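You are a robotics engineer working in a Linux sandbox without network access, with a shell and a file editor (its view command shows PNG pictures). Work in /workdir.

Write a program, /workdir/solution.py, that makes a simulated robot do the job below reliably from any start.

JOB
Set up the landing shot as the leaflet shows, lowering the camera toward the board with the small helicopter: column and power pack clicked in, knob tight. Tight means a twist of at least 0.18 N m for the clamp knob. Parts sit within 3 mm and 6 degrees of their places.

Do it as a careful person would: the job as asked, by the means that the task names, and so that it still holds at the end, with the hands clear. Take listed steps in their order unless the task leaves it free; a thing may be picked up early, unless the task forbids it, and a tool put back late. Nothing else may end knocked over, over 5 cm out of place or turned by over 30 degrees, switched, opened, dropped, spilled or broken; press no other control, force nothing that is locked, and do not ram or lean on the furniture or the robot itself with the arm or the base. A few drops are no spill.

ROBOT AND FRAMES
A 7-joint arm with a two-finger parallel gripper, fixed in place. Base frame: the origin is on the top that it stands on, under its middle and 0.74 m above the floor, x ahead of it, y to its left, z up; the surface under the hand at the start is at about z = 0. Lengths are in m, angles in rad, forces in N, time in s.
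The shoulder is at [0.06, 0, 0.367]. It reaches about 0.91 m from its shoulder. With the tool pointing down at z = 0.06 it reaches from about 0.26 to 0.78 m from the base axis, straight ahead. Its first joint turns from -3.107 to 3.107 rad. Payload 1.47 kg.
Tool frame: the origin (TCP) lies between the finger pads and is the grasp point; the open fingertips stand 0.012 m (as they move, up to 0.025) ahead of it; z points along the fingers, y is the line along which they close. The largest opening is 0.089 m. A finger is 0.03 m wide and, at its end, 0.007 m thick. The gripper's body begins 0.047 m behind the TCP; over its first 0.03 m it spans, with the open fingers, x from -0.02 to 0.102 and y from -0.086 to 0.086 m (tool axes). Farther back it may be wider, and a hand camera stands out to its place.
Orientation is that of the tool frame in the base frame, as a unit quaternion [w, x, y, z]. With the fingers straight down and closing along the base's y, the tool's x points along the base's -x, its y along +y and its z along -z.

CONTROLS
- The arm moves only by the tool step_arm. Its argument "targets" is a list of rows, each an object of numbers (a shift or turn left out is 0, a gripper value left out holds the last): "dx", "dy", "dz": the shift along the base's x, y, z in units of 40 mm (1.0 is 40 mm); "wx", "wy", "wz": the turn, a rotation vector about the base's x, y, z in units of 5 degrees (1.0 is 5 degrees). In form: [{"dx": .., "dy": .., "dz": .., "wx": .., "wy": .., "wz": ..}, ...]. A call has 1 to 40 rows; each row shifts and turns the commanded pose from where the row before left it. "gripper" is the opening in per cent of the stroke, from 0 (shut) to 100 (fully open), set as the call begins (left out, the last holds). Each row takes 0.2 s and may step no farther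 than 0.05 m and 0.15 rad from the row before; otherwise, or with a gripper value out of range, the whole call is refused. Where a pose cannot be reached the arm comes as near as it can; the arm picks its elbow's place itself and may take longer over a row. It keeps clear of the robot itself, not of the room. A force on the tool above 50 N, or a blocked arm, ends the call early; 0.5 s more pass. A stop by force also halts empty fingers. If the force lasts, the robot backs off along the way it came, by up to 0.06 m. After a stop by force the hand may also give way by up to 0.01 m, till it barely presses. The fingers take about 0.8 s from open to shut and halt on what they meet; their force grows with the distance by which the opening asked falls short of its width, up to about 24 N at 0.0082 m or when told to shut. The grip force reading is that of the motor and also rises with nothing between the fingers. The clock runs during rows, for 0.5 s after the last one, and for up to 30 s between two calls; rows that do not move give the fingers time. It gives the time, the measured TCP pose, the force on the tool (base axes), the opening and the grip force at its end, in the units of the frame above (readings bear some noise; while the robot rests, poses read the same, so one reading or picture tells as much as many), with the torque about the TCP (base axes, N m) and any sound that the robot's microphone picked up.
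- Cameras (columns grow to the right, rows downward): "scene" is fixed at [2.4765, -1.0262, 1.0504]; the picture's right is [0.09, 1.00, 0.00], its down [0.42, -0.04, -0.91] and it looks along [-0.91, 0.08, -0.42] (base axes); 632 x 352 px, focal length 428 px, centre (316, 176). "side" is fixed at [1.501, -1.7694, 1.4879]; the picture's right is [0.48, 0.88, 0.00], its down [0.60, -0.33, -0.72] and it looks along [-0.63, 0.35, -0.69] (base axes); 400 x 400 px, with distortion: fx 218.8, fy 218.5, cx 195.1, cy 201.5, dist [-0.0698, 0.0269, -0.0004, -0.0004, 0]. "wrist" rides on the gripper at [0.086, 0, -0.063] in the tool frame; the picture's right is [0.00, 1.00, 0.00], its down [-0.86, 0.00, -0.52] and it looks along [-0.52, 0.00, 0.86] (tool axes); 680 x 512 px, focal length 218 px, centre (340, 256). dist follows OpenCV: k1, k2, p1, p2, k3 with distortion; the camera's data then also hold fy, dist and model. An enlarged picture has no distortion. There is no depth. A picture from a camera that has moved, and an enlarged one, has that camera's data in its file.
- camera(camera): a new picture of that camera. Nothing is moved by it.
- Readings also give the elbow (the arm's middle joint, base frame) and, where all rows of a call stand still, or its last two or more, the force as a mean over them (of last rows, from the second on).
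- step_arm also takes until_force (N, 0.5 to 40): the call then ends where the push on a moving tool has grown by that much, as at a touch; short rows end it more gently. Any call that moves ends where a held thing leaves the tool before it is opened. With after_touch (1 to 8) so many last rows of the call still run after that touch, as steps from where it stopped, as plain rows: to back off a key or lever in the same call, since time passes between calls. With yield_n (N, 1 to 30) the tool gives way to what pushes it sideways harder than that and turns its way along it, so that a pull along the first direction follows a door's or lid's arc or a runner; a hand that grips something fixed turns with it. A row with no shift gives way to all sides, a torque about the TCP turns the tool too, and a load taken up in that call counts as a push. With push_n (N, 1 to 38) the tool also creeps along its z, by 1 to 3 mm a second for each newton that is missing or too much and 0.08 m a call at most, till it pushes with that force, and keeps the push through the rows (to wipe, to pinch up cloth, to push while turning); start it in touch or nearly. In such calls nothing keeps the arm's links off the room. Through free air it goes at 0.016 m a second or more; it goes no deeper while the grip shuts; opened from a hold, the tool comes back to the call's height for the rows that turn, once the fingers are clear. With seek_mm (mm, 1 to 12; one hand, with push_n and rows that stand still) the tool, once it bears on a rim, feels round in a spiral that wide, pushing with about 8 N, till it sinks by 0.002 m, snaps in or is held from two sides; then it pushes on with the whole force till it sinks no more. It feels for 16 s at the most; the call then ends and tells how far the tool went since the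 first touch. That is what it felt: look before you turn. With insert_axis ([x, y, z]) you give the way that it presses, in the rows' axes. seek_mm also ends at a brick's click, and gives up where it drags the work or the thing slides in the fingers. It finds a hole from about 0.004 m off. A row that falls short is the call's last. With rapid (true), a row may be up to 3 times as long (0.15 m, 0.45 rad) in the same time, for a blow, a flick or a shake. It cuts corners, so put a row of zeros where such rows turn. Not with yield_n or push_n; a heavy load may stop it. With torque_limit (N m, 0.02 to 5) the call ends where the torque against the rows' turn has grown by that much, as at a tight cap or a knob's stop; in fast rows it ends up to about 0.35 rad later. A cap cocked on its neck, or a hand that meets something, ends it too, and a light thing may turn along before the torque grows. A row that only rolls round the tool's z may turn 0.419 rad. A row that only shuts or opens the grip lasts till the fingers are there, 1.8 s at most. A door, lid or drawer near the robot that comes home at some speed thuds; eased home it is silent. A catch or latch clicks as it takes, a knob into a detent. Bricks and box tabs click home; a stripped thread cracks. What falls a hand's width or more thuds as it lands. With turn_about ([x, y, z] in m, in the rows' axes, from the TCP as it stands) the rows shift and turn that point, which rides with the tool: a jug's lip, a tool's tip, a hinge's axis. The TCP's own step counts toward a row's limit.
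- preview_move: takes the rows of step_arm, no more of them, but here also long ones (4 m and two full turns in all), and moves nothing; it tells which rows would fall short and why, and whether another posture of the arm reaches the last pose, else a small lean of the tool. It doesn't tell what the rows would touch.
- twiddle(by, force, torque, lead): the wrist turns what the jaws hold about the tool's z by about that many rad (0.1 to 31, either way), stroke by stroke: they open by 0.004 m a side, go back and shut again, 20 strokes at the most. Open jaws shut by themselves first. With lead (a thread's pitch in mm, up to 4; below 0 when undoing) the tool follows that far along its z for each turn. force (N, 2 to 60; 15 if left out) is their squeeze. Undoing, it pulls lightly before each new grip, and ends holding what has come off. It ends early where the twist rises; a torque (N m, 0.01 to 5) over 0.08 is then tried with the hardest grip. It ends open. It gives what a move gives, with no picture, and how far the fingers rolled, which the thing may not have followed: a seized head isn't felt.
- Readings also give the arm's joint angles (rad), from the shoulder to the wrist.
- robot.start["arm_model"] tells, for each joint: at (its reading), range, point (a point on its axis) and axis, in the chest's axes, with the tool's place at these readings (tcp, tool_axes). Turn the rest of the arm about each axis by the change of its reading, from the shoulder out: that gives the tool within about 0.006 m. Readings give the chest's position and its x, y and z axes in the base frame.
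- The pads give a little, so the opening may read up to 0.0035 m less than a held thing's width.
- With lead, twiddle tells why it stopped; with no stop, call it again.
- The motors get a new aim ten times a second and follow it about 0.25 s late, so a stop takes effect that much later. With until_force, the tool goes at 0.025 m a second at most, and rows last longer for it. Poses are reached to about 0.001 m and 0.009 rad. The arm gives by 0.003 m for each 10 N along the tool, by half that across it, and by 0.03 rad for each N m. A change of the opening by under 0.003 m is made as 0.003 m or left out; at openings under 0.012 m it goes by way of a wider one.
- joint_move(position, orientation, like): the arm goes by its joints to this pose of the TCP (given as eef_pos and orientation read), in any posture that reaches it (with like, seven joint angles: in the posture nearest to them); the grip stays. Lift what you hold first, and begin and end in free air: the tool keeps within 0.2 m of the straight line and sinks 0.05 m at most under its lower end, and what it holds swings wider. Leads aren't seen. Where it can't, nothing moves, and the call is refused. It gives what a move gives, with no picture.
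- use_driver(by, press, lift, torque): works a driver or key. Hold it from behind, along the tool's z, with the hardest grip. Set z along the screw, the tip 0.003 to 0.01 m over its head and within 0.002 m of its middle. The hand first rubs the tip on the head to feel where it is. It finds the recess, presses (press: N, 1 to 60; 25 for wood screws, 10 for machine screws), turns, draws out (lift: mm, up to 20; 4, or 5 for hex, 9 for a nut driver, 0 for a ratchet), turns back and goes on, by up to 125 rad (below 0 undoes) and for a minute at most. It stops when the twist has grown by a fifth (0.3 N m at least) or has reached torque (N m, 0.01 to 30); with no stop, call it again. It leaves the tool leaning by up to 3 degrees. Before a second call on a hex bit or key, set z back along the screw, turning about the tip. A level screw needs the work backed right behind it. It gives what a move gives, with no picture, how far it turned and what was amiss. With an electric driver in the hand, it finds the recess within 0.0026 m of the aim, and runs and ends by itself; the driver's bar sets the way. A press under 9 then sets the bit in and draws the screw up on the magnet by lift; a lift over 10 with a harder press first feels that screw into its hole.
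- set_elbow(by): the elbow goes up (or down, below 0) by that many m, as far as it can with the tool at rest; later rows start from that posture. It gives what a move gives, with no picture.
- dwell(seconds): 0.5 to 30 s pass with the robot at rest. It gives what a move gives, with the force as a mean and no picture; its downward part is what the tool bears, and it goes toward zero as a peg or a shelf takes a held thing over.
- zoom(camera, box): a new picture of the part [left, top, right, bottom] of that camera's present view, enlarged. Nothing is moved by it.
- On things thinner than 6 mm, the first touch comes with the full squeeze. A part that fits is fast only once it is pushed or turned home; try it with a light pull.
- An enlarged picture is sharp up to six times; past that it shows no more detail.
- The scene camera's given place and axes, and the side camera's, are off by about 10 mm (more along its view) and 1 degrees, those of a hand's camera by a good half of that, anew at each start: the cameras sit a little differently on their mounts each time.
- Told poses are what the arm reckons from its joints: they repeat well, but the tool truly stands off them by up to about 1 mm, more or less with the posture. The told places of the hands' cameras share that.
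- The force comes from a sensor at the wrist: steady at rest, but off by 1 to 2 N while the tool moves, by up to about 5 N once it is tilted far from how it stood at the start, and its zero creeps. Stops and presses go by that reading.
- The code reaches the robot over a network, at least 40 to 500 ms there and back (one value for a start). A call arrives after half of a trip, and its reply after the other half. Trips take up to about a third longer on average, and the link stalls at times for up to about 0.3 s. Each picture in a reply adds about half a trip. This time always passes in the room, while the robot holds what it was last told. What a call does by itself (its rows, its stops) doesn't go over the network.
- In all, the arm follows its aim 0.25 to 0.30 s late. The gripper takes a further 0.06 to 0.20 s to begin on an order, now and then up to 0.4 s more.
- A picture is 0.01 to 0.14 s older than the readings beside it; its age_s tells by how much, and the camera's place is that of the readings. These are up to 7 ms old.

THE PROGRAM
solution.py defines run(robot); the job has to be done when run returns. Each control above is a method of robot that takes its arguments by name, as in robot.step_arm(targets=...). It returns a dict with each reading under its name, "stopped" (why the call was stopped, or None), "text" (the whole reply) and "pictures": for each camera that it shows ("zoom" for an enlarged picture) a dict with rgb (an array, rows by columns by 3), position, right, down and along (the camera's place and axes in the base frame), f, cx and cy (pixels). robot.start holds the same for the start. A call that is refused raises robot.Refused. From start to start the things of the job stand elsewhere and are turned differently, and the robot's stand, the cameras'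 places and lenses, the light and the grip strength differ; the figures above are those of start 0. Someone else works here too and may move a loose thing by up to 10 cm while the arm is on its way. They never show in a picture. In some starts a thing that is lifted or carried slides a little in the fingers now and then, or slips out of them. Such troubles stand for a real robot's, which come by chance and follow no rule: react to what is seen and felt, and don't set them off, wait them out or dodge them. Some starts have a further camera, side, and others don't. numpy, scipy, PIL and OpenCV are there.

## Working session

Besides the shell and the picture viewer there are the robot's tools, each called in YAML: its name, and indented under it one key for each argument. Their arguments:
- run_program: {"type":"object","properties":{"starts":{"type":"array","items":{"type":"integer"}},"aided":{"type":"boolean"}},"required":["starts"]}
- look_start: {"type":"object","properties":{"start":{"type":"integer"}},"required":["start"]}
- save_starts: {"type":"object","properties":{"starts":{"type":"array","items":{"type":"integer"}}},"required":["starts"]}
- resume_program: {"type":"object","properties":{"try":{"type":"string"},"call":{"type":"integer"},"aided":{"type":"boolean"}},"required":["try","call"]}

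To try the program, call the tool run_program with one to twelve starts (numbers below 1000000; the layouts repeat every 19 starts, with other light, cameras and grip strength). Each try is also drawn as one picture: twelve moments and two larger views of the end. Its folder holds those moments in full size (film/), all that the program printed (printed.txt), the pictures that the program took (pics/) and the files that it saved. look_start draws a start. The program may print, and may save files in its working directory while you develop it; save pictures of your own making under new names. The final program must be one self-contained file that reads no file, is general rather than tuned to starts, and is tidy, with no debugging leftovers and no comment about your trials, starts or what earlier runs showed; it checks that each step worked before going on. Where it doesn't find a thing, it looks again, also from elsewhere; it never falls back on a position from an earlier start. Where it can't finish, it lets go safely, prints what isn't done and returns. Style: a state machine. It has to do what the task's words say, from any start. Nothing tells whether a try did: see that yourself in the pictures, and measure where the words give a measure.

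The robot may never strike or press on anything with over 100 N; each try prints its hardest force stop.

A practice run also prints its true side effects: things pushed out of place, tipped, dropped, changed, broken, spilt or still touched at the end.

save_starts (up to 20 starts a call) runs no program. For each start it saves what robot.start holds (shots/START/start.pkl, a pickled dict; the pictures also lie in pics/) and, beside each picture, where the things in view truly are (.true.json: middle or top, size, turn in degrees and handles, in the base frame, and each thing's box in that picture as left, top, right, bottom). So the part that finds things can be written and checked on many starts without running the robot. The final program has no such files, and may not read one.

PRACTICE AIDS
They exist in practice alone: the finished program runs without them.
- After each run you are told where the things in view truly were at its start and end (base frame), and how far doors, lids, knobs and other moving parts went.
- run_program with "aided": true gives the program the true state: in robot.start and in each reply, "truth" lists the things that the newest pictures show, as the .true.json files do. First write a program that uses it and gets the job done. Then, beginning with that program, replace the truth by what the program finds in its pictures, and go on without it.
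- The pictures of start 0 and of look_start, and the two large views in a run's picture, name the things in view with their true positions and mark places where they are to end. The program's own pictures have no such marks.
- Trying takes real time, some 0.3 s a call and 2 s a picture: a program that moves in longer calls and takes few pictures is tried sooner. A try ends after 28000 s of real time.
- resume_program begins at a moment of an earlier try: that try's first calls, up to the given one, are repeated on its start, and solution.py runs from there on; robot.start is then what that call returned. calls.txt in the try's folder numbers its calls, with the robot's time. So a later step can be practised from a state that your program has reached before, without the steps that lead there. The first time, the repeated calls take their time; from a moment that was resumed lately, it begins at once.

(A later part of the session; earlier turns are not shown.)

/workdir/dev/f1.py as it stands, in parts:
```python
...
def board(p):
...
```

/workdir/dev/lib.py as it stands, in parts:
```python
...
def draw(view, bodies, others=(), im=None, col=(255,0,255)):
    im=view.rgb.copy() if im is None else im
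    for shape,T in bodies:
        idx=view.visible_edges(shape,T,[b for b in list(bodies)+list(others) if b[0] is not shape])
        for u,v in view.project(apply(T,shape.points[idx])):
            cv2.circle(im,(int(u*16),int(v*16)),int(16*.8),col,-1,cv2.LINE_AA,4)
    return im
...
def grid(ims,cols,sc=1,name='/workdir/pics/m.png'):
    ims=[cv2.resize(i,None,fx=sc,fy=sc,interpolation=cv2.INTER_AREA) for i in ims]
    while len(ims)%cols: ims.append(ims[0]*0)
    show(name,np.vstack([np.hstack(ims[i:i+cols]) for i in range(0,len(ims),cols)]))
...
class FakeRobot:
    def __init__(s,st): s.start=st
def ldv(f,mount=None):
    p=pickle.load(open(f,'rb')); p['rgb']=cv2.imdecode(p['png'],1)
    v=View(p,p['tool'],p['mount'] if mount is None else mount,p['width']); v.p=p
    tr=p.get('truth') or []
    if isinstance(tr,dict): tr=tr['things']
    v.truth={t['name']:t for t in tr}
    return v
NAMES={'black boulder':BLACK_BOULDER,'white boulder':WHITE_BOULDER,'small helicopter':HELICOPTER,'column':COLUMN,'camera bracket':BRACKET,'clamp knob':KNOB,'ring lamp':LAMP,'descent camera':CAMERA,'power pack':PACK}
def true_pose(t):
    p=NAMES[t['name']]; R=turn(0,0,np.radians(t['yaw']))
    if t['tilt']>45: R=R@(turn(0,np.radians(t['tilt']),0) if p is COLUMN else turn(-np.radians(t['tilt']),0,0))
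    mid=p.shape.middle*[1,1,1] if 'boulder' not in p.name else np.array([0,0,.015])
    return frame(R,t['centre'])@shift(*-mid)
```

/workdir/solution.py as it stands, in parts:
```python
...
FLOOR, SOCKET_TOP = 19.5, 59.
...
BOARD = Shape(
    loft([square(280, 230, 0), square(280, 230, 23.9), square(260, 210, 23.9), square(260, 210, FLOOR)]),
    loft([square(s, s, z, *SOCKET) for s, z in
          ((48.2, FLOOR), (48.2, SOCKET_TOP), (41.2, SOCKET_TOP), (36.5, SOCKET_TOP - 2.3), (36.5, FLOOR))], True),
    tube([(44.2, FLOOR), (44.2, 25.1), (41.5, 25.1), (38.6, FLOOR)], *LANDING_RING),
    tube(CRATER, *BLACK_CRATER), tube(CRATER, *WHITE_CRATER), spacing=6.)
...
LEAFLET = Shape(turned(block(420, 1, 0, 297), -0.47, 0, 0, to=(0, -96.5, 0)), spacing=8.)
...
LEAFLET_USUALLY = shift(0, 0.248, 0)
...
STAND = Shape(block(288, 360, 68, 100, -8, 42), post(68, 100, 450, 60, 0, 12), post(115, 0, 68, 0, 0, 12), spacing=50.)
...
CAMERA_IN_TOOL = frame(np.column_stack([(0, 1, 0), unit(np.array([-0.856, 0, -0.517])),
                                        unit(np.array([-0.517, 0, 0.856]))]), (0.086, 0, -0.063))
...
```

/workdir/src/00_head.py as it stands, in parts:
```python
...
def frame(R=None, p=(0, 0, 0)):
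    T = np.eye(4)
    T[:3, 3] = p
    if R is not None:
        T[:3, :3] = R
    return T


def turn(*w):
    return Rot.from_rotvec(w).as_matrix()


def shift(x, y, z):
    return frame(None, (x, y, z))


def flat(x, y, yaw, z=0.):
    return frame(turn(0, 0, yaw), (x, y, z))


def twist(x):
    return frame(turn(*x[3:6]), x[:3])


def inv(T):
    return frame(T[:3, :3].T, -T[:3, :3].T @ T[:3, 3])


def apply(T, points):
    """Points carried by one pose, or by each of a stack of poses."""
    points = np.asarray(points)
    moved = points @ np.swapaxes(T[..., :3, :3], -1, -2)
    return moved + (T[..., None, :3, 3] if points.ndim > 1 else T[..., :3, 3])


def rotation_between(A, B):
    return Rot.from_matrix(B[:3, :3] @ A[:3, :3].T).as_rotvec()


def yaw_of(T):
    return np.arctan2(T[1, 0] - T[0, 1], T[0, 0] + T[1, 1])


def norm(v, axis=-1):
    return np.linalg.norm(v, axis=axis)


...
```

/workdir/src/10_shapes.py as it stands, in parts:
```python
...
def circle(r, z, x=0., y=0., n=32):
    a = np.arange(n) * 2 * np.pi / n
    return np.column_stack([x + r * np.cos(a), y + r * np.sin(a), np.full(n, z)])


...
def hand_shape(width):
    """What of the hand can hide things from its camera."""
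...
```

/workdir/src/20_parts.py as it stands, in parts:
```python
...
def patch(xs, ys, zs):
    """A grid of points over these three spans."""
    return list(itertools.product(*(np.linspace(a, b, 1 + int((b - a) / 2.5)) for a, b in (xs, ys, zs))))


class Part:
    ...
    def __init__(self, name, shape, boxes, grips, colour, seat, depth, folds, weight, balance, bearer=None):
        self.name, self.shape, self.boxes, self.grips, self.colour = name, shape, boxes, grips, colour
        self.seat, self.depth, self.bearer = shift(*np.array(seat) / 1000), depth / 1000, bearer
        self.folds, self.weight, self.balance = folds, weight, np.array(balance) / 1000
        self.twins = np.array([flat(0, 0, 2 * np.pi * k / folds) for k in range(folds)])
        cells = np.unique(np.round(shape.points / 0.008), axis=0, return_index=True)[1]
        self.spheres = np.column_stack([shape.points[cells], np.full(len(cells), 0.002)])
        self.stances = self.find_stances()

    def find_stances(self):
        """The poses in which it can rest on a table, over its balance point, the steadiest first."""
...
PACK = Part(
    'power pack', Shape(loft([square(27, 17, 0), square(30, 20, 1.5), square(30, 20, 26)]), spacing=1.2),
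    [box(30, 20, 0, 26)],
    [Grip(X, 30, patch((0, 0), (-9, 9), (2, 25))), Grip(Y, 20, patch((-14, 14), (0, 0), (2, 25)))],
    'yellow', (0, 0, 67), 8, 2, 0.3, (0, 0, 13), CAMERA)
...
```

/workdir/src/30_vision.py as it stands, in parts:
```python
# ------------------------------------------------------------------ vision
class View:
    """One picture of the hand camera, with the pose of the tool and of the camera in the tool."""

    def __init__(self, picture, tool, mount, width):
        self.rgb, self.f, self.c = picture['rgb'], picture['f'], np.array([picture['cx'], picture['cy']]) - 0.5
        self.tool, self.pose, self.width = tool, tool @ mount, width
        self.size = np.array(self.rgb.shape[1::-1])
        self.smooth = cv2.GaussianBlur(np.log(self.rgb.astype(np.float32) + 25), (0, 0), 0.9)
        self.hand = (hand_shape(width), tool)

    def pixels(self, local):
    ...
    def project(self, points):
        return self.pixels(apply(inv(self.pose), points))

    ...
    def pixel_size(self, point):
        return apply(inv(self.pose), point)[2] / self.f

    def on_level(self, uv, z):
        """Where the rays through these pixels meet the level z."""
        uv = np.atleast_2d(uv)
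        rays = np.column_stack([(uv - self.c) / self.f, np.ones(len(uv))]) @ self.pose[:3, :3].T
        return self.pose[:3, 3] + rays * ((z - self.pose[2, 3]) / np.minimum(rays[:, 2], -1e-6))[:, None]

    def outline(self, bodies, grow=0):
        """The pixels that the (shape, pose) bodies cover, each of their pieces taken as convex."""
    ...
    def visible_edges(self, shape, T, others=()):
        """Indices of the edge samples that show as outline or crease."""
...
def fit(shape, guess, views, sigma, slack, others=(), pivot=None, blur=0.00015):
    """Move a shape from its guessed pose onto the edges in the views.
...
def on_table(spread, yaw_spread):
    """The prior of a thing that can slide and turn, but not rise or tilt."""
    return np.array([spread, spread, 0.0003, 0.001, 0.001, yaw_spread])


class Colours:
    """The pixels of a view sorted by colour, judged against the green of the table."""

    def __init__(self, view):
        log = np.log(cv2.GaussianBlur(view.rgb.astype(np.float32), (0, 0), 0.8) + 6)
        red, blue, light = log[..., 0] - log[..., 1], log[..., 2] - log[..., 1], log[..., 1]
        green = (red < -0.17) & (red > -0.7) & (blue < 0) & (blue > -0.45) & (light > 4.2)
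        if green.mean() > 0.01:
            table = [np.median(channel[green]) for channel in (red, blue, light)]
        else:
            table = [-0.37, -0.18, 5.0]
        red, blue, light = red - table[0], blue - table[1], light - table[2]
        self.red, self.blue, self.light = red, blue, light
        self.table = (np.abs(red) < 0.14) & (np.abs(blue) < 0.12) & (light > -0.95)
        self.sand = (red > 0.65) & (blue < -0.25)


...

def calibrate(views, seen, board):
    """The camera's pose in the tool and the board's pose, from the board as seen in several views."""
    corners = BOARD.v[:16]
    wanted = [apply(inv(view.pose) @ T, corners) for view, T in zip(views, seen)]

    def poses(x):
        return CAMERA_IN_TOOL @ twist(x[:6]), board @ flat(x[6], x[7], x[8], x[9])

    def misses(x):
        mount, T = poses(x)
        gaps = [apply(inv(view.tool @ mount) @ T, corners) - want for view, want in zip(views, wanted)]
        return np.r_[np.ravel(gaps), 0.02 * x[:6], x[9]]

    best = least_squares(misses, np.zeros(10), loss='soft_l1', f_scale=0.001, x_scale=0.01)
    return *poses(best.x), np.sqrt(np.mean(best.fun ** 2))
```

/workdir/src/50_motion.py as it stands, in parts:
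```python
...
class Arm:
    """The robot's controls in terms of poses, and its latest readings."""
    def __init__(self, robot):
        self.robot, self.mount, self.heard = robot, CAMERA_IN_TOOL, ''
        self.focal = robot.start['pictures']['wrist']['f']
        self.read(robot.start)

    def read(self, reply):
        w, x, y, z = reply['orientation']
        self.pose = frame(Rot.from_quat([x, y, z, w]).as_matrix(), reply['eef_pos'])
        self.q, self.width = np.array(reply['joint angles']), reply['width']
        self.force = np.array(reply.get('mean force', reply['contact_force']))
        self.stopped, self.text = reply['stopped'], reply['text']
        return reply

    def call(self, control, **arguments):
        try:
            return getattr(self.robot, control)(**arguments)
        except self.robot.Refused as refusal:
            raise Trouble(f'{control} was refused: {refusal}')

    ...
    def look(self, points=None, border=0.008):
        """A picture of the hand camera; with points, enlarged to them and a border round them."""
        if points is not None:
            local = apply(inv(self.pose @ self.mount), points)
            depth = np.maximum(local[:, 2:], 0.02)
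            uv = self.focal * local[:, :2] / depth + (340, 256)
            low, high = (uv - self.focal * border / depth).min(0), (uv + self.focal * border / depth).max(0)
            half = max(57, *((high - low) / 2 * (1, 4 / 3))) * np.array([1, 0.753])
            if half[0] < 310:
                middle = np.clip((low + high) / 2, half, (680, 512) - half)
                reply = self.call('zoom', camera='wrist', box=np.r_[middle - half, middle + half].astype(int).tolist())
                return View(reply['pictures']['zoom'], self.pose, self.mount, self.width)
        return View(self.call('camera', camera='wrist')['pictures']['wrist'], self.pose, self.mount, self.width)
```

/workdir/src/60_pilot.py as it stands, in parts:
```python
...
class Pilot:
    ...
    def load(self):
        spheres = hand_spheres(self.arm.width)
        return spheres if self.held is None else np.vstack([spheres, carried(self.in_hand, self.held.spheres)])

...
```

```bash
cd /workdir && python - <<'E'
s=open('src/30_vision.py').read()
a=s.index('class Colours:');b=s.index('def calibrate')
s=s[:a]+s[b:]
s=s.replace('''    def __init__(self, picture, tool, mount, width):
        self.rgb, self.f, self.c = picture['rgb'], picture['f'], np.array([picture['cx'], picture['cy']]) - 0.5
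        self.tool, self.pose, self.width = tool, tool @ mount, width
        self.size = np.array(self.rgb.shape[1::-1])
        self.smooth = cv2.GaussianBlur(np.log(self.rgb.astype(np.float32) + 25), (0, 0), 0.9)
        self.hand = (hand_shape(width), tool)
''','''    def __init__(self, picture, tool, mount, width, tone=None):
        self.rgb, self.f, self.c = picture['rgb'], picture['f'], np.array([picture['cx'], picture['cy']]) - 0.5
        self.tool, self.pose, self.hand = tool, tool @ mount, (hand_shape(width), tool)
        self.size = np.array(self.rgb.shape[1::-1])
        self.smooth = cv2.GaussianBlur(np.log(self.rgb.astype(np.float32) + 25), (0, 0), 0.9)
        self.tone, self.colours = sort_colours(self.rgb, tone)
''')
s=s.replace('''class View:
''','''def sort_colours(rgb, tone):
    """The table's tone (taken from the picture where it shows enough), and masks of the colours judged by it."""
    log = np.log(cv2.GaussianBlur(rgb.astype(np.float32), (0, 0), 0.8) + 6)
    tones = np.dstack([log[..., 0] - log[..., 1], log[..., 2] - log[..., 1], log[..., 1]])
    usual, spread = ((-0.33, -0.12, 5.), (0.19, 0.18, 0.8)) if tone is None else (tone, (0.07, 0.07, 0.5))
    green = (np.abs(tones - usual) < spread).all(2)
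    tone = np.median(tones[green], axis=0) if green.mean() > 0.04 else np.array(usual)
    red, blue, light = np.moveaxis(tones - tone, 2, 0)
    grey = (red > 0.1) & (red < 0.44) & (blue > -0.08) & (blue < 0.28)
    yellow = (blue < -0.4) & (red + 0.5 * blue < 0.27)
    return tone, {'table': (np.abs(red + 0.05) < 0.14) & (np.abs(blue) < 0.14) & (light > -1.2),
                  'pale': grey & (light > -0.55), 'dark': grey & (light < -0.2) | (red < 0.44) & (light < -1.2),
                  'blue': (blue > 0.3) & (red < 0.15), 'red': (red > 0.65) & (blue > -0.22), 'yellow': yellow,
                  'sand': (red > 0.5) & (blue < -0.28) & ~yellow}


class View:
''')
a=s.index('def calibrate')
s=s[:a]+'''def calibrate(views, seen, board):
    """The camera's pose in the tool, the board's pose and how far the views of the board disagree with both."""
    corners = BOARD.v[:16]
    wanted = [apply(inv(view.pose) @ T, corners) for view, T in zip(views, seen)]

    def poses(x):
        return CAMERA_IN_TOOL @ twist(x[:6]), flat(*board[:2, 3] + x[6:8], yaw_of(board) + x[8], x[9])

    def misses(x):
        mount, T = poses(x)
        gaps = [apply(inv(view.tool @ mount) @ T, corners) - want for view, want in zip(views, wanted)]
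        return np.r_[np.ravel(gaps), 0.02 * x[:6], 8 * x[9]]

    best = least_squares(misses, np.zeros(10), loss='soft_l1', f_scale=0.002, x_scale=0.01)
    return *poses(best.x), np.sqrt(np.mean(best.fun ** 2))
'''
open('src/30_vision.py','w').write(s)
s=open('src/50_motion.py').read()
s=s.replace('''        self.robot, self.mount, self.heard = robot, CAMERA_IN_TOOL, ''
''','''        self.robot, self.mount, self.tone = robot, CAMERA_IN_TOOL, None
''')
s=s.replace('''                return View(reply['pictures']['zoom'], self.pose, self.mount, self.width)
        return View(self.call('camera', camera='wrist')['pictures']['wrist'], self.pose, self.mount, self.width)
''','''                return View(reply['pictures']['zoom'], self.pose, self.mount, self.width, self.tone)
        view = View(self.call('camera', camera='wrist')['pictures']['wrist'], self.pose, self.mount, self.width)
        self.tone = view.tone
        return view
''')
open('src/50_motion.py','w').write(s)
E
cat > src/40_detect.py <<'E'


# ---------------------------------------------------------- finding things
def patches(mask):
    """The pixels (column, row) of each connected patch of a mask, the largest first."""
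    count, labels, stats, _ = cv2.connectedComponentsWithStats(mask.astype(np.uint8))
    for label in 1 + np.argsort(-stats[1:, cv2.CC_STAT_AREA]):
        if stats[label, cv2.CC_STAT_AREA] >= 16:
            yield np.argwhere(labels == label)[:, ::-1]


def thinned(mask, size):
    return cv2.morphologyEx(mask.astype(np.uint8), cv2.MORPH_OPEN, np.ones((size, size), np.uint8)) > 0


def sweep(shape, stance, arc, view, spot, reach, others=(), colour=None, step=0.003, keep=3):
    """Slide a shape in a stance about a spot and turn it through an arc; gives the distinct poses in
    which its edges best meet those in the view, and among them those next to its colour."""
    scale = min(1., 1.6 * view.pixel_size(spot) / step)
    small = cv2.resize(view.smooth, None, fx=scale, fy=scale, interpolation=cv2.INTER_AREA)
    small = 2 * small - small.mean(2, keepdims=True)
    across, down = (cv2.Sobel(small, cv2.CV_32F, *order) / 8 for order in ((1, 0), (0, 1)))
    total = (across ** 2 + down ** 2).mean(2) + 0.03 ** 2
    maps = np.array([(((np.cos(a) * across + np.sin(a) * down) ** 2).mean(2) / total) ** 2
                     for a in np.arange(8) * np.pi / 8])
    if colour is not None:
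        near = cv2.resize(view.colours[colour].astype(np.float32), small.shape[1::-1], interpolation=cv2.INTER_AREA)
        maps *= 0.35 + 0.65 * cv2.dilate(near, np.ones((3, 3), np.uint8))
    maps = np.pad(maps, ((0, 0), (1, 1), (1, 1)))
    line = np.arange(-round(reach / step), round(reach / step) + 1) * step
    slides, found = np.array(list(itertools.product(line, line))), []
    for yaw in np.linspace(0, arc, max(1, round(arc * shape.radius / (1.5 * step))), endpoint=False):
        T = flat(*spot[:2], yaw, spot[2]) @ stance
        idx = view.visible_edges(shape, T, others)
        idx = idx[::1 + len(idx) // 130]
        if len(idx) > 15:
            points = apply(T, shape.points[idx])
            uv = view.project(points)
            tangent = view.project(points + 1e-4 * shape.along[idx] @ T[:3, :3].T) - uv
            bins = np.round(np.arctan2(-tangent[:, 0], tangent[:, 1]) * 8 / np.pi).astype(int) % 8
            rates = np.stack([view.project(points + 0.01 * axis) - uv for axis in np.eye(3)[:2]], 1) / 0.01
            cells = np.clip(scale * (uv[:, None] + slides @ rates + 0.5) + 1, 0, np.array(small.shape[1::-1]) + 1)
            score = maps[bins[:, None], cells[..., 1].astype(int), cells[..., 0].astype(int)].mean(0)
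            found.append((score.max(), shift(*slides[score.argmax()], 0) @ T))
    best = []
    for _, T in sorted(found, key=lambda entry: -entry[0]):
        if len(best) < keep and all(norm(rotation_between(T, other)) > 0.4 for other in best):
            best.append(T)
    return best


def find_board(view):
    """The middle of the largest sand-coloured patch within reach, and the board's pose if it shows well."""
    for pixels in itertools.islice(patches(thinned(view.colours['sand'], 3)), 4):
        (x, y), (a, b), angle = cv2.minAreaRect(view.on_level(pixels, FLOOR / 1000)[:, :2].astype(np.float32))
        if np.hypot(x, y) < 1 and 0.08 < min(a, b) and max(a, b) < 0.45:
            spot = np.array([x, y, 0.])
            return spot, place_board(view, spot)
    return None, None


def place_board(view, spot):
    """The board's pose as it appears in a view, or None."""
    fits = [fit(BOARD, T, [view], np.array([0.02] * 3 + [0.03] * 3), 0.015)
            for T in sweep(BOARD, np.eye(4), 2 * np.pi, view, spot, 0.05, step=0.008)]
    pose, support = max(fits, key=lambda found: found[1], default=(None, 0))
    return pose if support > 0.62 else None


def place_leaflet(view, board):
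    """The leaflet's pose behind the board, or None."""
    usual = board @ LEAFLET_USUALLY
    guesses = sweep(LEAFLET, flat(0, 0, yaw_of(usual) - 0.5), 1., view, usual[:3, 3], 0.16, colour='pale', step=0.008)
    fits = [fit(LEAFLET, T, [view], on_table(0.02, 0.1), 0.02, blur=0.001) for T in guesses]
    pose, support = max(fits, key=lambda found: found[1], default=(None, 0))
    return pose if support > 0.62 else None


def label_contrast(view, T):
    """How much darker the place of the power pack's label is than the plain strip under it."""
    if apply(inv(T), view.pose[:3, 3])[1] > -0.04:
        return 0.
    shades = []
    for low in (14, 4):
        uv = view.project(apply(T, np.array(patch((-10, 10), (-10, -10), (low, low + 8))) / 1000))
        shade = cv2.remap(view.smooth[..., 0], uv[None].astype(np.float32), None, cv2.INTER_LINEAR)
        shades.append(np.percentile(shade, 90) - shade.mean())
    return float(np.clip(4 * (shades[0] - shades[1]), -0.3, 0.3))


def likeness(part, T, view, others):
    """How well the pixels of a part's colour fill its outline and end at it, from 0 to 1."""
    rim = max(2, int(0.004 / view.pixel_size(T[:3, 3])))
    inside, masked = view.outline([(part.shape, T)]), view.outline([view.hand], 2)
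    around = view.outline([(part.shape, T)], rim) & ~inside & ~masked & ~view.outline(others, rim // 2)
    inside &= ~masked
    if inside.sum() < 20:
        return 0.
    own = view.colours[part.colour]
    return min(1., own[inside].mean() / 0.35) * (1 - own[around].sum() / max(around.sum(), 1))


def locate(part, view, spot, reach, others, stances):
    """The likeliest pose of a part that rests near a spot in one of these stances, and how sure it is."""
    best = (None, 0.)
    for stance in stances:
        level = abs(stance[2, 2]) > 0.999
        sigma = on_table(0.005, 0.2) + (0 if level else np.array([0, 0, 0.0005, 0.01, 0.01, 0]))
        arc = 2 * np.pi / (part.folds if level else 1)
        for guess in sweep(part.shape, stance, arc, view, spot, reach, others, part.colour, keep=4):
            T, support = fit(part.shape, guess, [view], sigma, 0.005, others, blur=part.blur)
            twins = [T @ shift(0, 0, 0.013) @ frame(turn(*np.pi * axis)) @ shift(0, 0, -0.013)
                     for axis in np.eye(4, 3)] if part is PACK else [T]
            for T in twins:
                sure = support * likeness(part, T, view, others) + (label_contrast(view, T) if part is PACK else 0)
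                if sure > best[1]:
                    best = (T, sure)
    return best


def strangers(view, bodies, colour):
    """Spots on the table where a patch of this colour shows that none of the bodies accounts for."""
    known = view.outline([view.hand], 4) | view.outline(bodies, 2)
    for pixels in patches(thinned(view.colours[colour] & ~known, 3)):
        spots = view.on_level(pixels, 0.02)
        low, high = spots.min(0), spots.max(0)
        if 0.018 < norm(high - low) < 0.3 and norm(spots.mean(0)) < 1.05:
            yield spots.mean(0) * [1, 1, 0]
E
python - <<'E'
s=open('/workdir/src/20_parts.py').read()
s=s.replace("        self.stances = self.find_stances()\n","        self.stances, self.blur = self.find_stances(), 0.0002\n")
open('/workdir/src/20_parts.py','w').write(s)
E
cat > dev/t2.py <<'E'
exec(open('/workdir/dev/lib.py').read())
bad=0
for f in sorted(glob.glob('shots/*/start.pkl')):
    st=pickle.load(open(f,'rb')); a=Arm(FakeRobot(st)); v=View(st['pictures']['wrist'],a.pose,a.mount,a.width)
    t=time.time(); spot,b=find_board(v); print(f[6:-10],'none' if spot is None else 'spot' if b is None else '%.2f'%yaw_of(b),end='; ')
print(time.time()-t)
for d in sorted(glob.glob('runs/01[123]_start*')):
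    if not os.path.exists(d+'/leaf_0.pkl') or not os.path.exists(d+'/wide_0.pkl'): continue
    m,b=pickle.load(open(d+'/cal.pkl','rb'))
    vs=[ldv(f) for f in sorted(glob.glob(d+'/board_*.pkl'))]
    seen=[place_board(v,b[:3,3]) for v in vs]
    ok=[i for i,s in enumerate(seen) if s is not None]
    m2,b2,rms=calibrate([vs[i] for i in ok],[seen[i] for i in ok],b)
    pickle.dump((m2,b2),open(d+'/cal2.pkl','wb'))
    v=ldv(d+'/leaf_0.pkl',m2); L=place_leaflet(v,b2)
    print(d[9:],ok,(1000*(m2[:3,3]-CAMERA_IN_TOOL[:3,3])).round(1),b2[:3,3],round(yaw_of(b2),4),round(1000*rms,2),None if L is None else (L[:3,3].round(3),round(np.degrees(yaw_of(L)),1)))
E
python dev/t2.py
```

```text
0 0.00; 1 -1.57; 10 -0.01; 1000 -3.13; 1001 -0.00; 11 2.35; 12 -3.14; 13 -0.00; 14 -0.01; 15 0.01; 16 -2.35; 17 -0.00; 18 0.02; 19 -0.01; 2 -0.79; 20 -1.58; 3 0.00; 35 -2.36; 38 -0.00; 4 0.00; 5 -0.78; 54 -2.35; 6 0.01; 7 0.01; 8 -0.00; 9 -2.35; 0.5548326969146729
start11 [0, 1, 2, 3, 4] [-2.9  2.6  6.9] [ 0.4487 -0.3     0.    ] 2.3363 0.23 (array([ 0.259, -0.488,  0.   ]), np.float64(133.9))
start9 [0, 1, 2, 3, 4] [-3.6 -3.3 -3.9] [ 0.5125  0.0954 -0.    ] -2.3587 0.2 (array([ 0.676, -0.091,  0.   ]), np.float64(-130.8))
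start0 [0, 1, 2, 3, 4] [-2.8  1.3 -2.4] [ 0.5198  0.1939 -0.0001] 0.0003 0.52 (array([0.571, 0.434, 0.   ]), np.float64(-1.4))
start16 [0, 1, 2, 3, 4] [ 2.9 -1.2 -1.9] [ 0.4417  0.168  -0.0019] -2.3523 1.15 (array([ 0.639, -0.008, -0.002]), np.float64(-136.6))
start21 [0, 1, 2, 3, 4] [-13.    8.3   8.3] [ 0.469  -0.1961 -0.0001] -0.7819 0.49 (array([ 0.66 , -0.016, -0.   ]), np.float64(-46.2))
start22 [0, 1, 2, 3, 4] [ 1.8  1.4 -9.3] [0.4198 0.1952 0.    ] 0.0002 0.31 (array([0.505, 0.441, 0.   ]), np.float64(1.4))
start24 [0, 1, 2, 3, 4] [ 1.2 -4.  -0.8] [ 0.4703 -0.1942 -0.0001] -0.7808 0.65 (array([ 0.659, -0.007,  0.   ]), np.float64(-44.7))
start26 [0, 1, 2, 3, 4] [-0.2  3.7 -0.8] [ 0.4699  0.2945 -0.0001] -0.0009 0.26 (array([ 0.47 ,  0.562, -0.   ]), np.float64(0.2))
start31 [0, 1, 2, 3, 4] [-2.1 -5.2 -0.6] [ 0.4806 -0.1447 -0.0001] -3.1369 0.3 (array([ 0.464, -0.379,  0.   ]), np.float64(-177.9))
start33 [0, 1, 2, 3, 4] [1.1 1.7 1.7] [ 0.4703  0.2445 -0.0001] 0.0005 0.43 (array([0.543, 0.461, 0.   ]), np.float64(-0.6))
```

```bash
cd /workdir && python - <<'E'
s=open('src/30_vision.py').read()
s=s.replace("yaw_of(board) + x[8], x[9])","yaw_of(board) + x[8])").replace("0.02 * x[:6], 8 * x[9]]","0.02 * x[:6]]").replace("np.zeros(10), loss='soft_l1', f_scale=0.002, x_scale=0.01","np.zeros(9), x_scale=0.01")
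open('src/30_vision.py','w').write(s)
E
python dev/t2.py | tail -10 | cut -c1-90
cat > dev/t3.py <<'E'
exec(open('/workdir/dev/lib.py').read())
ims=[]
def err(p,T,t):
    G=true_pose(t); a=min(norm(rotation_between(T,G@tw)) for tw in p.twins) if p.folds<24 else np.arccos(np.clip(T[:3,2]@G[:3,2],-1,1))
    return 1000*norm(apply(T,p.shape.middle)-apply(G,p.shape.middle)),np.degrees(a)
for d in sorted(glob.glob('runs/01[123]_start*')):
    if not os.path.exists(d+'/cal2.pkl'): continue
    m,b=pickle.load(open(d+'/cal2.pkl','rb')); L=place_leaflet(ldv(d+'/leaf_0.pkl',m),b)
    bodies=[(STAND,np.eye(4)),(BOARD,b),(LEAFLET,L)]
    out=d[9:].ljust(8); t0=time.time()
    for f in sorted(glob.glob(d+'/z_*.pkl')):
        v=ldv(f,m); n=f.split('z_')[1][:-4].replace('-',' ')
        if n not in v.truth: continue
        p=NAMES[n]; t=v.truth[n]; G=true_pose(t)
        spot=apply(G,p.balance)*[1,1,0]+[.012,-.008,0]
        st=[max(p.stances,key=lambda s:(p.twins[:,:3,:3]@s[2,:3]@G[2,:3]).max())]
        T,s=locate(p,v,spot,0.03,bodies,st)
        e=err(p,T,t) if T is not None else (99,99)
        riv=[(round(locate(q,v,spot,0.03,bodies,[x for x in q.stances if x[2,2]>.999 or q is COLUMN and x[2,2]>-.5])[1],2),q.name[:3]) for q in PARTS if q.colour==p.colour and q is not p]
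        out+=' %s %.2f %.1f/%.0f %s|'%(p.name[:3],s,*e,'' if not riv else '%.2f%s'%max(riv))
        if e[0]>4 or e[1]>6 or s<.55: ims.append(label(draw(v,[(p.shape,T)] if T is not None else [],bodies),'%s %.2f'%(d[9:],s)))
    print(out,round(time.time()-t0))
grid(ims,5,.45)
E
python dev/t3.py
```

```text
start11 [0, 1, 2, 3, 4] [-2.9  2.6  6.9] [ 0.4487 -0.3     0.    ] 2.3361 0.23 (array([ 0.
start9 [0, 1, 2, 3, 4] [-3.6 -3.3 -4. ] [0.5125 0.0954 0.    ] -2.3587 0.2 (array([ 0.676,
start0 [0, 1, 2, 3, 4] [-2.7  1.3 -2.5] [0.5198 0.1938 0.    ] 0.0003 0.52 (array([0.571, 
start16 [0, 1, 2, 3, 4] [ 2.9 -1.5 -3.8] [0.4416 0.1685 0.    ] -2.3525 0.86 (array([ 0.63
start21 [0, 1, 2, 3, 4] [-12.9   8.3   8.2] [ 0.469  -0.1962  0.    ] -0.7819 0.49 (array(
start22 [0, 1, 2, 3, 4] [ 1.8  1.4 -9.3] [0.4198 0.1952 0.    ] 0.0002 0.31 (array([0.505,
start24 [0, 1, 2, 3, 4] [ 1.2 -4.1 -0.9] [ 0.4703 -0.1942  0.    ] -0.7801 0.65 (array([ 0
start26 [0, 1, 2, 3, 4] [-0.2  3.7 -0.9] [0.4699 0.2945 0.    ] -0.0008 0.27 (array([0.47 
start31 [0, 1, 2, 3, 4] [-2.1 -5.3 -0.7] [ 0.4806 -0.1446  0.    ] -3.1369 0.31 (array([ 0
start33 [0, 1, 2, 3, 4] [1.1 1.7 1.6] [0.4703 0.2445 0.    ] 0.0005 0.43 (array([0.543, 0.
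start11  bla 0.65 2.7/1 0.21cam| bra 0.73 4.3/1 | kno 0.82 6.6/0 | col 0.74 6.7/2 0.24whi| cam 0.73 1.7/1 0.12hel| pow 1.21 3.6/179 | lam 0.82 0.9/0 0.15col| hel 0.69 4.9/1 0.24bla| whi 0.60 5.8/2 0.14lam| 6
start9   bla 0.79 0.4/0 0.14cam| bra 0.73 1.8/0 | kno 0.81 0.5/0 | col 0.71 1.8/1 0.14whi| cam 0.77 0.9/1 0.08hel| pow 1.09 1.2/179 | lam 0.72 0.5/0 0.13col| hel 0.70 0.8/0 0.16cam| whi 0.51 1.0/1 0.14lam| 6
start0   bla 0.70 3.9/1 0.14cam| bra 0.81 0.3/0 | kno 0.73 0.8/0 | col 0.68 0.7/1 0.26whi| cam 0.68 1.0/0 0.15bla| pow 1.11 0.8/180 | lam 0.79 0.8/0 0.16whi| hel 0.69 0.7/0 0.19bla| whi 0.59 5.8/4 0.13col| 7
start16  bla 0.82 1.2/0 0.19cam| bra 0.79 2.8/0 | kno 0.81 1.8/0 | col 0.64 1.8/0 0.23whi| cam 0.70 1.3/0 0.13bla| pow 1.14 1.8/179 | lam 0.76 3.3/0 0.14whi| hel 0.65 3.3/0 0.28bla| whi 0.49 2.6/0 0.13lam| 5
start21  bla 0.72 1.2/1 0.16cam| bra 0.76 2.6/0 | kno 0.80 3.2/0 | col 0.63 2.1/1 0.16whi| cam 0.60 3.8/0 0.10hel| lam 0.72 2.1/0 0.13whi| hel 0.69 1.9/0 0.17bla| whi 0.50 3.1/0 0.12lam| 4
start22  bla 0.58 2.3/1 0.16cam| bra 0.81 1.7/0 | kno 0.74 1.9/0 | col 0.75 1.1/1 0.21whi| cam 0.82 1.0/0 0.11hel| pow 1.09 2.1/180 | lam 0.84 1.9/0 0.16whi| hel 0.55 2.0/0 0.27bla| whi 0.60 1.2/0 0.12lam| 6
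start24  bla 0.78 2.9/1 0.17cam| bra 0.81 2.2/1 | kno 0.82 0.6/0 | cam 0.81 1.0/1 0.08hel| pow 1.16 0.6/179 | lam 0.76 1.6/0 0.15whi| hel 0.76 0.6/0 0.30cam| whi 0.69 1.2/0 0.16lam| 5
start26  bla 0.69 1.3/2 0.18cam| bra 0.79 2.3/0 | kno 0.87 0.8/0 | cam 0.68 1.5/0 0.10hel| pow 1.14 1.2/180 | lam 0.85 1.3/0 0.14whi| whi 0.64 1.5/1 0.14lam| 5
start31  bla 0.56 3.0/3 0.06hel| bra 0.83 1.4/0 | kno 0.85 0.8/0 | cam 0.78 1.4/0 0.07hel| pow 1.07 0.8/180 | lam 0.78 0.9/0 0.15whi| hel 0.64 2.9/0 0.30bla| whi 0.57 1.2/0 0.15col| 6
start33  bla 0.58 4.3/1 0.16cam| bra 0.83 2.1/0 | kno 0.84 2.3/0 | col 0.82 3.6/0 0.17whi| cam 0.85 2.0/1 0.11hel| pow 1.12 3.4/179 | lam 0.80 1.5/0 0.15col| hel 0.74 0.8/0 0.23cam| whi 0.54 6.5/3 0.14col| 5
```

View /workdir/pics/m.png

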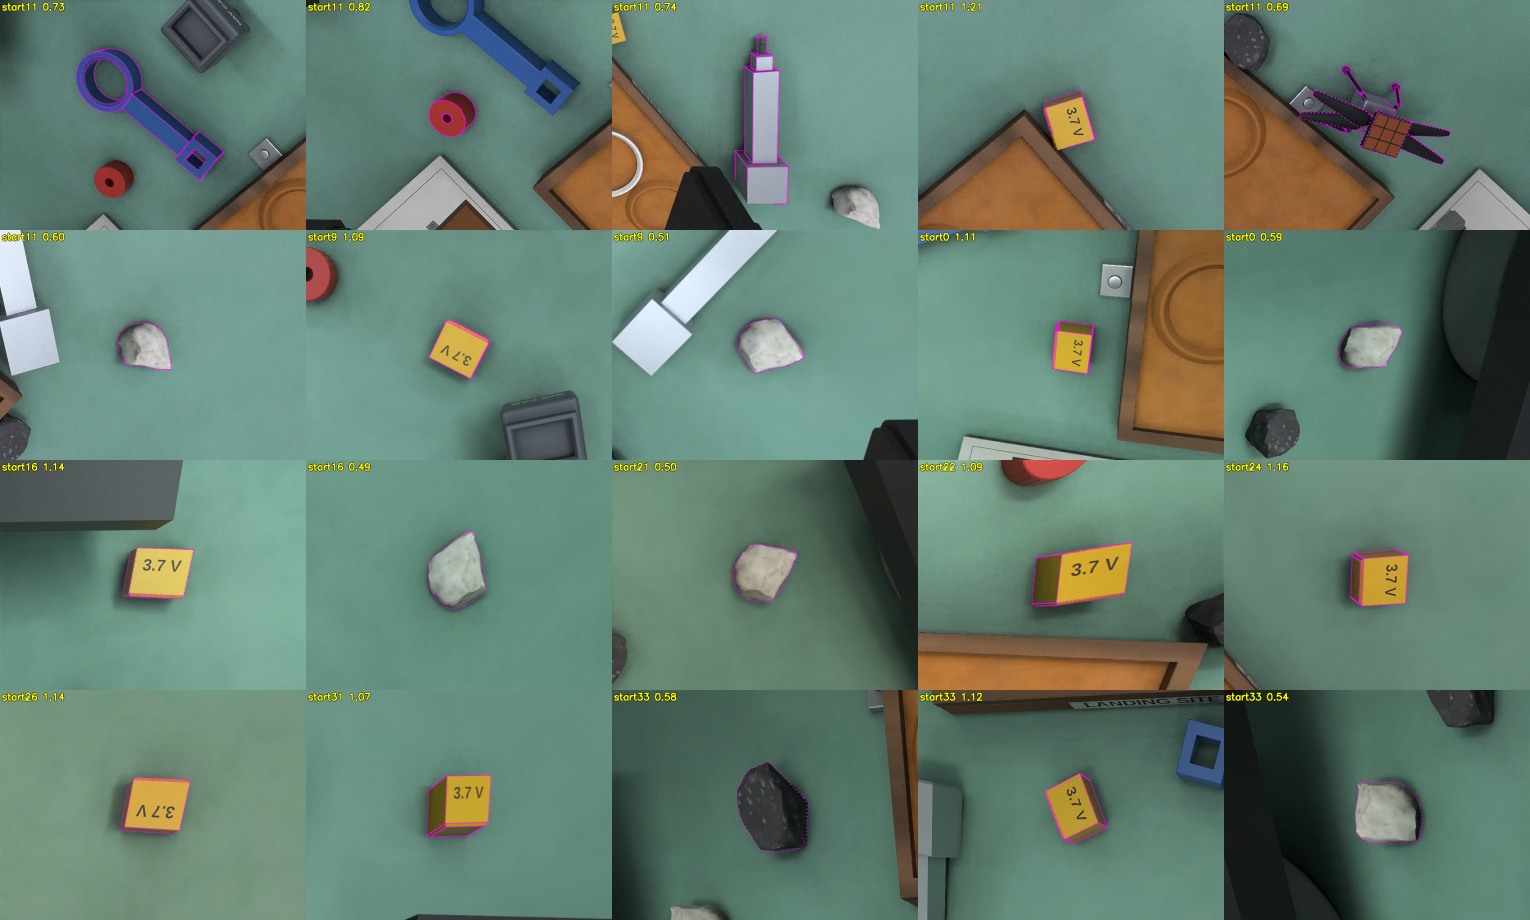

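```bash
cd /workdir && cat > dev/t4.py <<'E'
exec(open('/workdir/dev/lib.py').read())
ims=[]
for d in sorted(glob.glob('runs/01[123]_start*')):
    if not os.path.exists(d+'/cal2.pkl'): continue
    m,b=pickle.load(open(d+'/cal2.pkl','rb')); L=place_leaflet(ldv(d+'/leaf_0.pkl',m),b)
    bodies=[(STAND,np.eye(4)),(BOARD,b),(LEAFLET,L)]
    vs=[ldv(f,m) for f in sorted(glob.glob(d+'/wide_*.pkl'))]; TR={}
    for v in vs: TR.update(v.truth)
    out=d[9:].ljust(8); hit={n:[] for n in TR if n in NAMES}
    for v in vs:
        im=v.rgb.copy(); fp=0
        im[v.outline(bodies,2)]//=2
        for c,col in (('pale',(255,255,255)),('dark',(255,0,255)),('blue',(0,0,255)),('red',(255,0,0)),('yellow',(255,255,0))):
            for s in strangers(v,bodies,c):
                ds=[(norm((apply(true_pose(t),NAMES[n].balance)-s)[:2]),n) for n,t in TR.items() if n in NAMES and NAMES[n].colour==c]
                e,n=min(ds) if ds else (9,0)
                if e<.07: hit[n].append(round(1000*e))
                else: fp+=1
                cv2.circle(im,tuple(v.project(s).astype(int)),9,col,2)
        out+=' fp%d'%fp; ims.append(im)
    print(out,{NAMES[n].name[:3]:h for n,h in hit.items()})
grid(ims[6:18],4,.6)
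E
python dev/t4.py
```

```text
start11  fp9 fp16 fp9 {'whi': [11, 8, 1], 'hel': [23, 6, 20], 'bra': [6, 17, 29], 'lam': [1, 10, 15], 'cam': [15, 28], 'col': [20, 15, 16], 'kno': [6, 11, 16], 'pow': [2, 6, 21], 'bla': [3, 5]}
start9   fp11 fp13 fp5 {'bla': [2, 70, 1], 'whi': [2, 3, 2], 'hel': [16, 19, 6], 'bra': [8, 18], 'lam': [5, 5], 'cam': [6, 25, 25], 'col': [18, 14, 18], 'kno': [2, 9], 'pow': [1, 7]}
start0   fp8 fp16 fp7 {'bla': [8, 2], 'whi': [9, 3], 'hel': [23, 48, 16, 43, 18, 56], 'bra': [5, 42, 65], 'lam': [5, 7], 'cam': [26, 27], 'col': [62, 11], 'kno': [0, 3, 3], 'pow': [3, 7, 5]}
start16  fp6 fp8 fp9 {'bla': [2, 3], 'whi': [4, 4], 'hel': [34, 23, 47], 'bra': [14, 35, 58], 'lam': [5], 'cam': [43, 6, 24, 10], 'col': [44, 12], 'kno': [1, 1, 6], 'pow': [1, 2, 6]}
start21  fp5 fp13 fp6 {'whi': [6, 5], 'hel': [7, 9, 5], 'bra': [18, 62], 'lam': [2, 7], 'cam': [30, 15, 11, 18], 'col': [15, 6, 4], 'kno': [7, 6, 25], 'pow': [2, 1], 'bla': [3, 2]}
start22  fp5 fp14 fp4 {'bla': [2, 68, 2, 0], 'whi': [17, 3, 2], 'hel': [16, 62, 18, 20, 45], 'bra': [7, 5], 'lam': [3, 16], 'cam': [5, 17, 8, 17], 'col': [18, 9], 'kno': [3, 2, 3], 'pow': [2, 2, 2]}
start24  fp9 fp31 fp25 {'bla': [4, 5, 2], 'whi': [3, 8, 3], 'hel': [4, 33, 34], 'bra': [10, 26], 'lam': [5, 24], 'cam': [7, 24], 'col': [26, 13, 55], 'kno': [2, 1], 'pow': [2, 3]}
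start26  fp11 fp9 fp9 {'bla': [5, 3, 1], 'whi': [2, 4, 3], 'hel': [37, 4, 67], 'bra': [6, 55, 7], 'lam': [1, 4, 10], 'cam': [22, 40], 'col': [61, 51, 13], 'kno': [3, 2, 3], 'pow': [2, 4]}
start31  fp9 fp10 fp10 {'bla': [3, 2, 2], 'whi': [3, 3], 'hel': [7, 7, 34, 37], 'bra': [5], 'lam': [3, 10], 'cam': [7, 7, 18], 'col': [55], 'kno': [3, 3, 12], 'pow': [7]}
start33  fp11 fp11 fp12 {'bla': [4, 9, 1], 'whi': [4, 10, 2], 'hel': [28, 43, 26], 'bra': [4, 4, 4], 'lam': [4, 8], 'cam': [2, 30, 62, 17], 'col': [20, 8, 13], 'kno': [3, 3, 9], 'pow': [4, 6, 5]}
```

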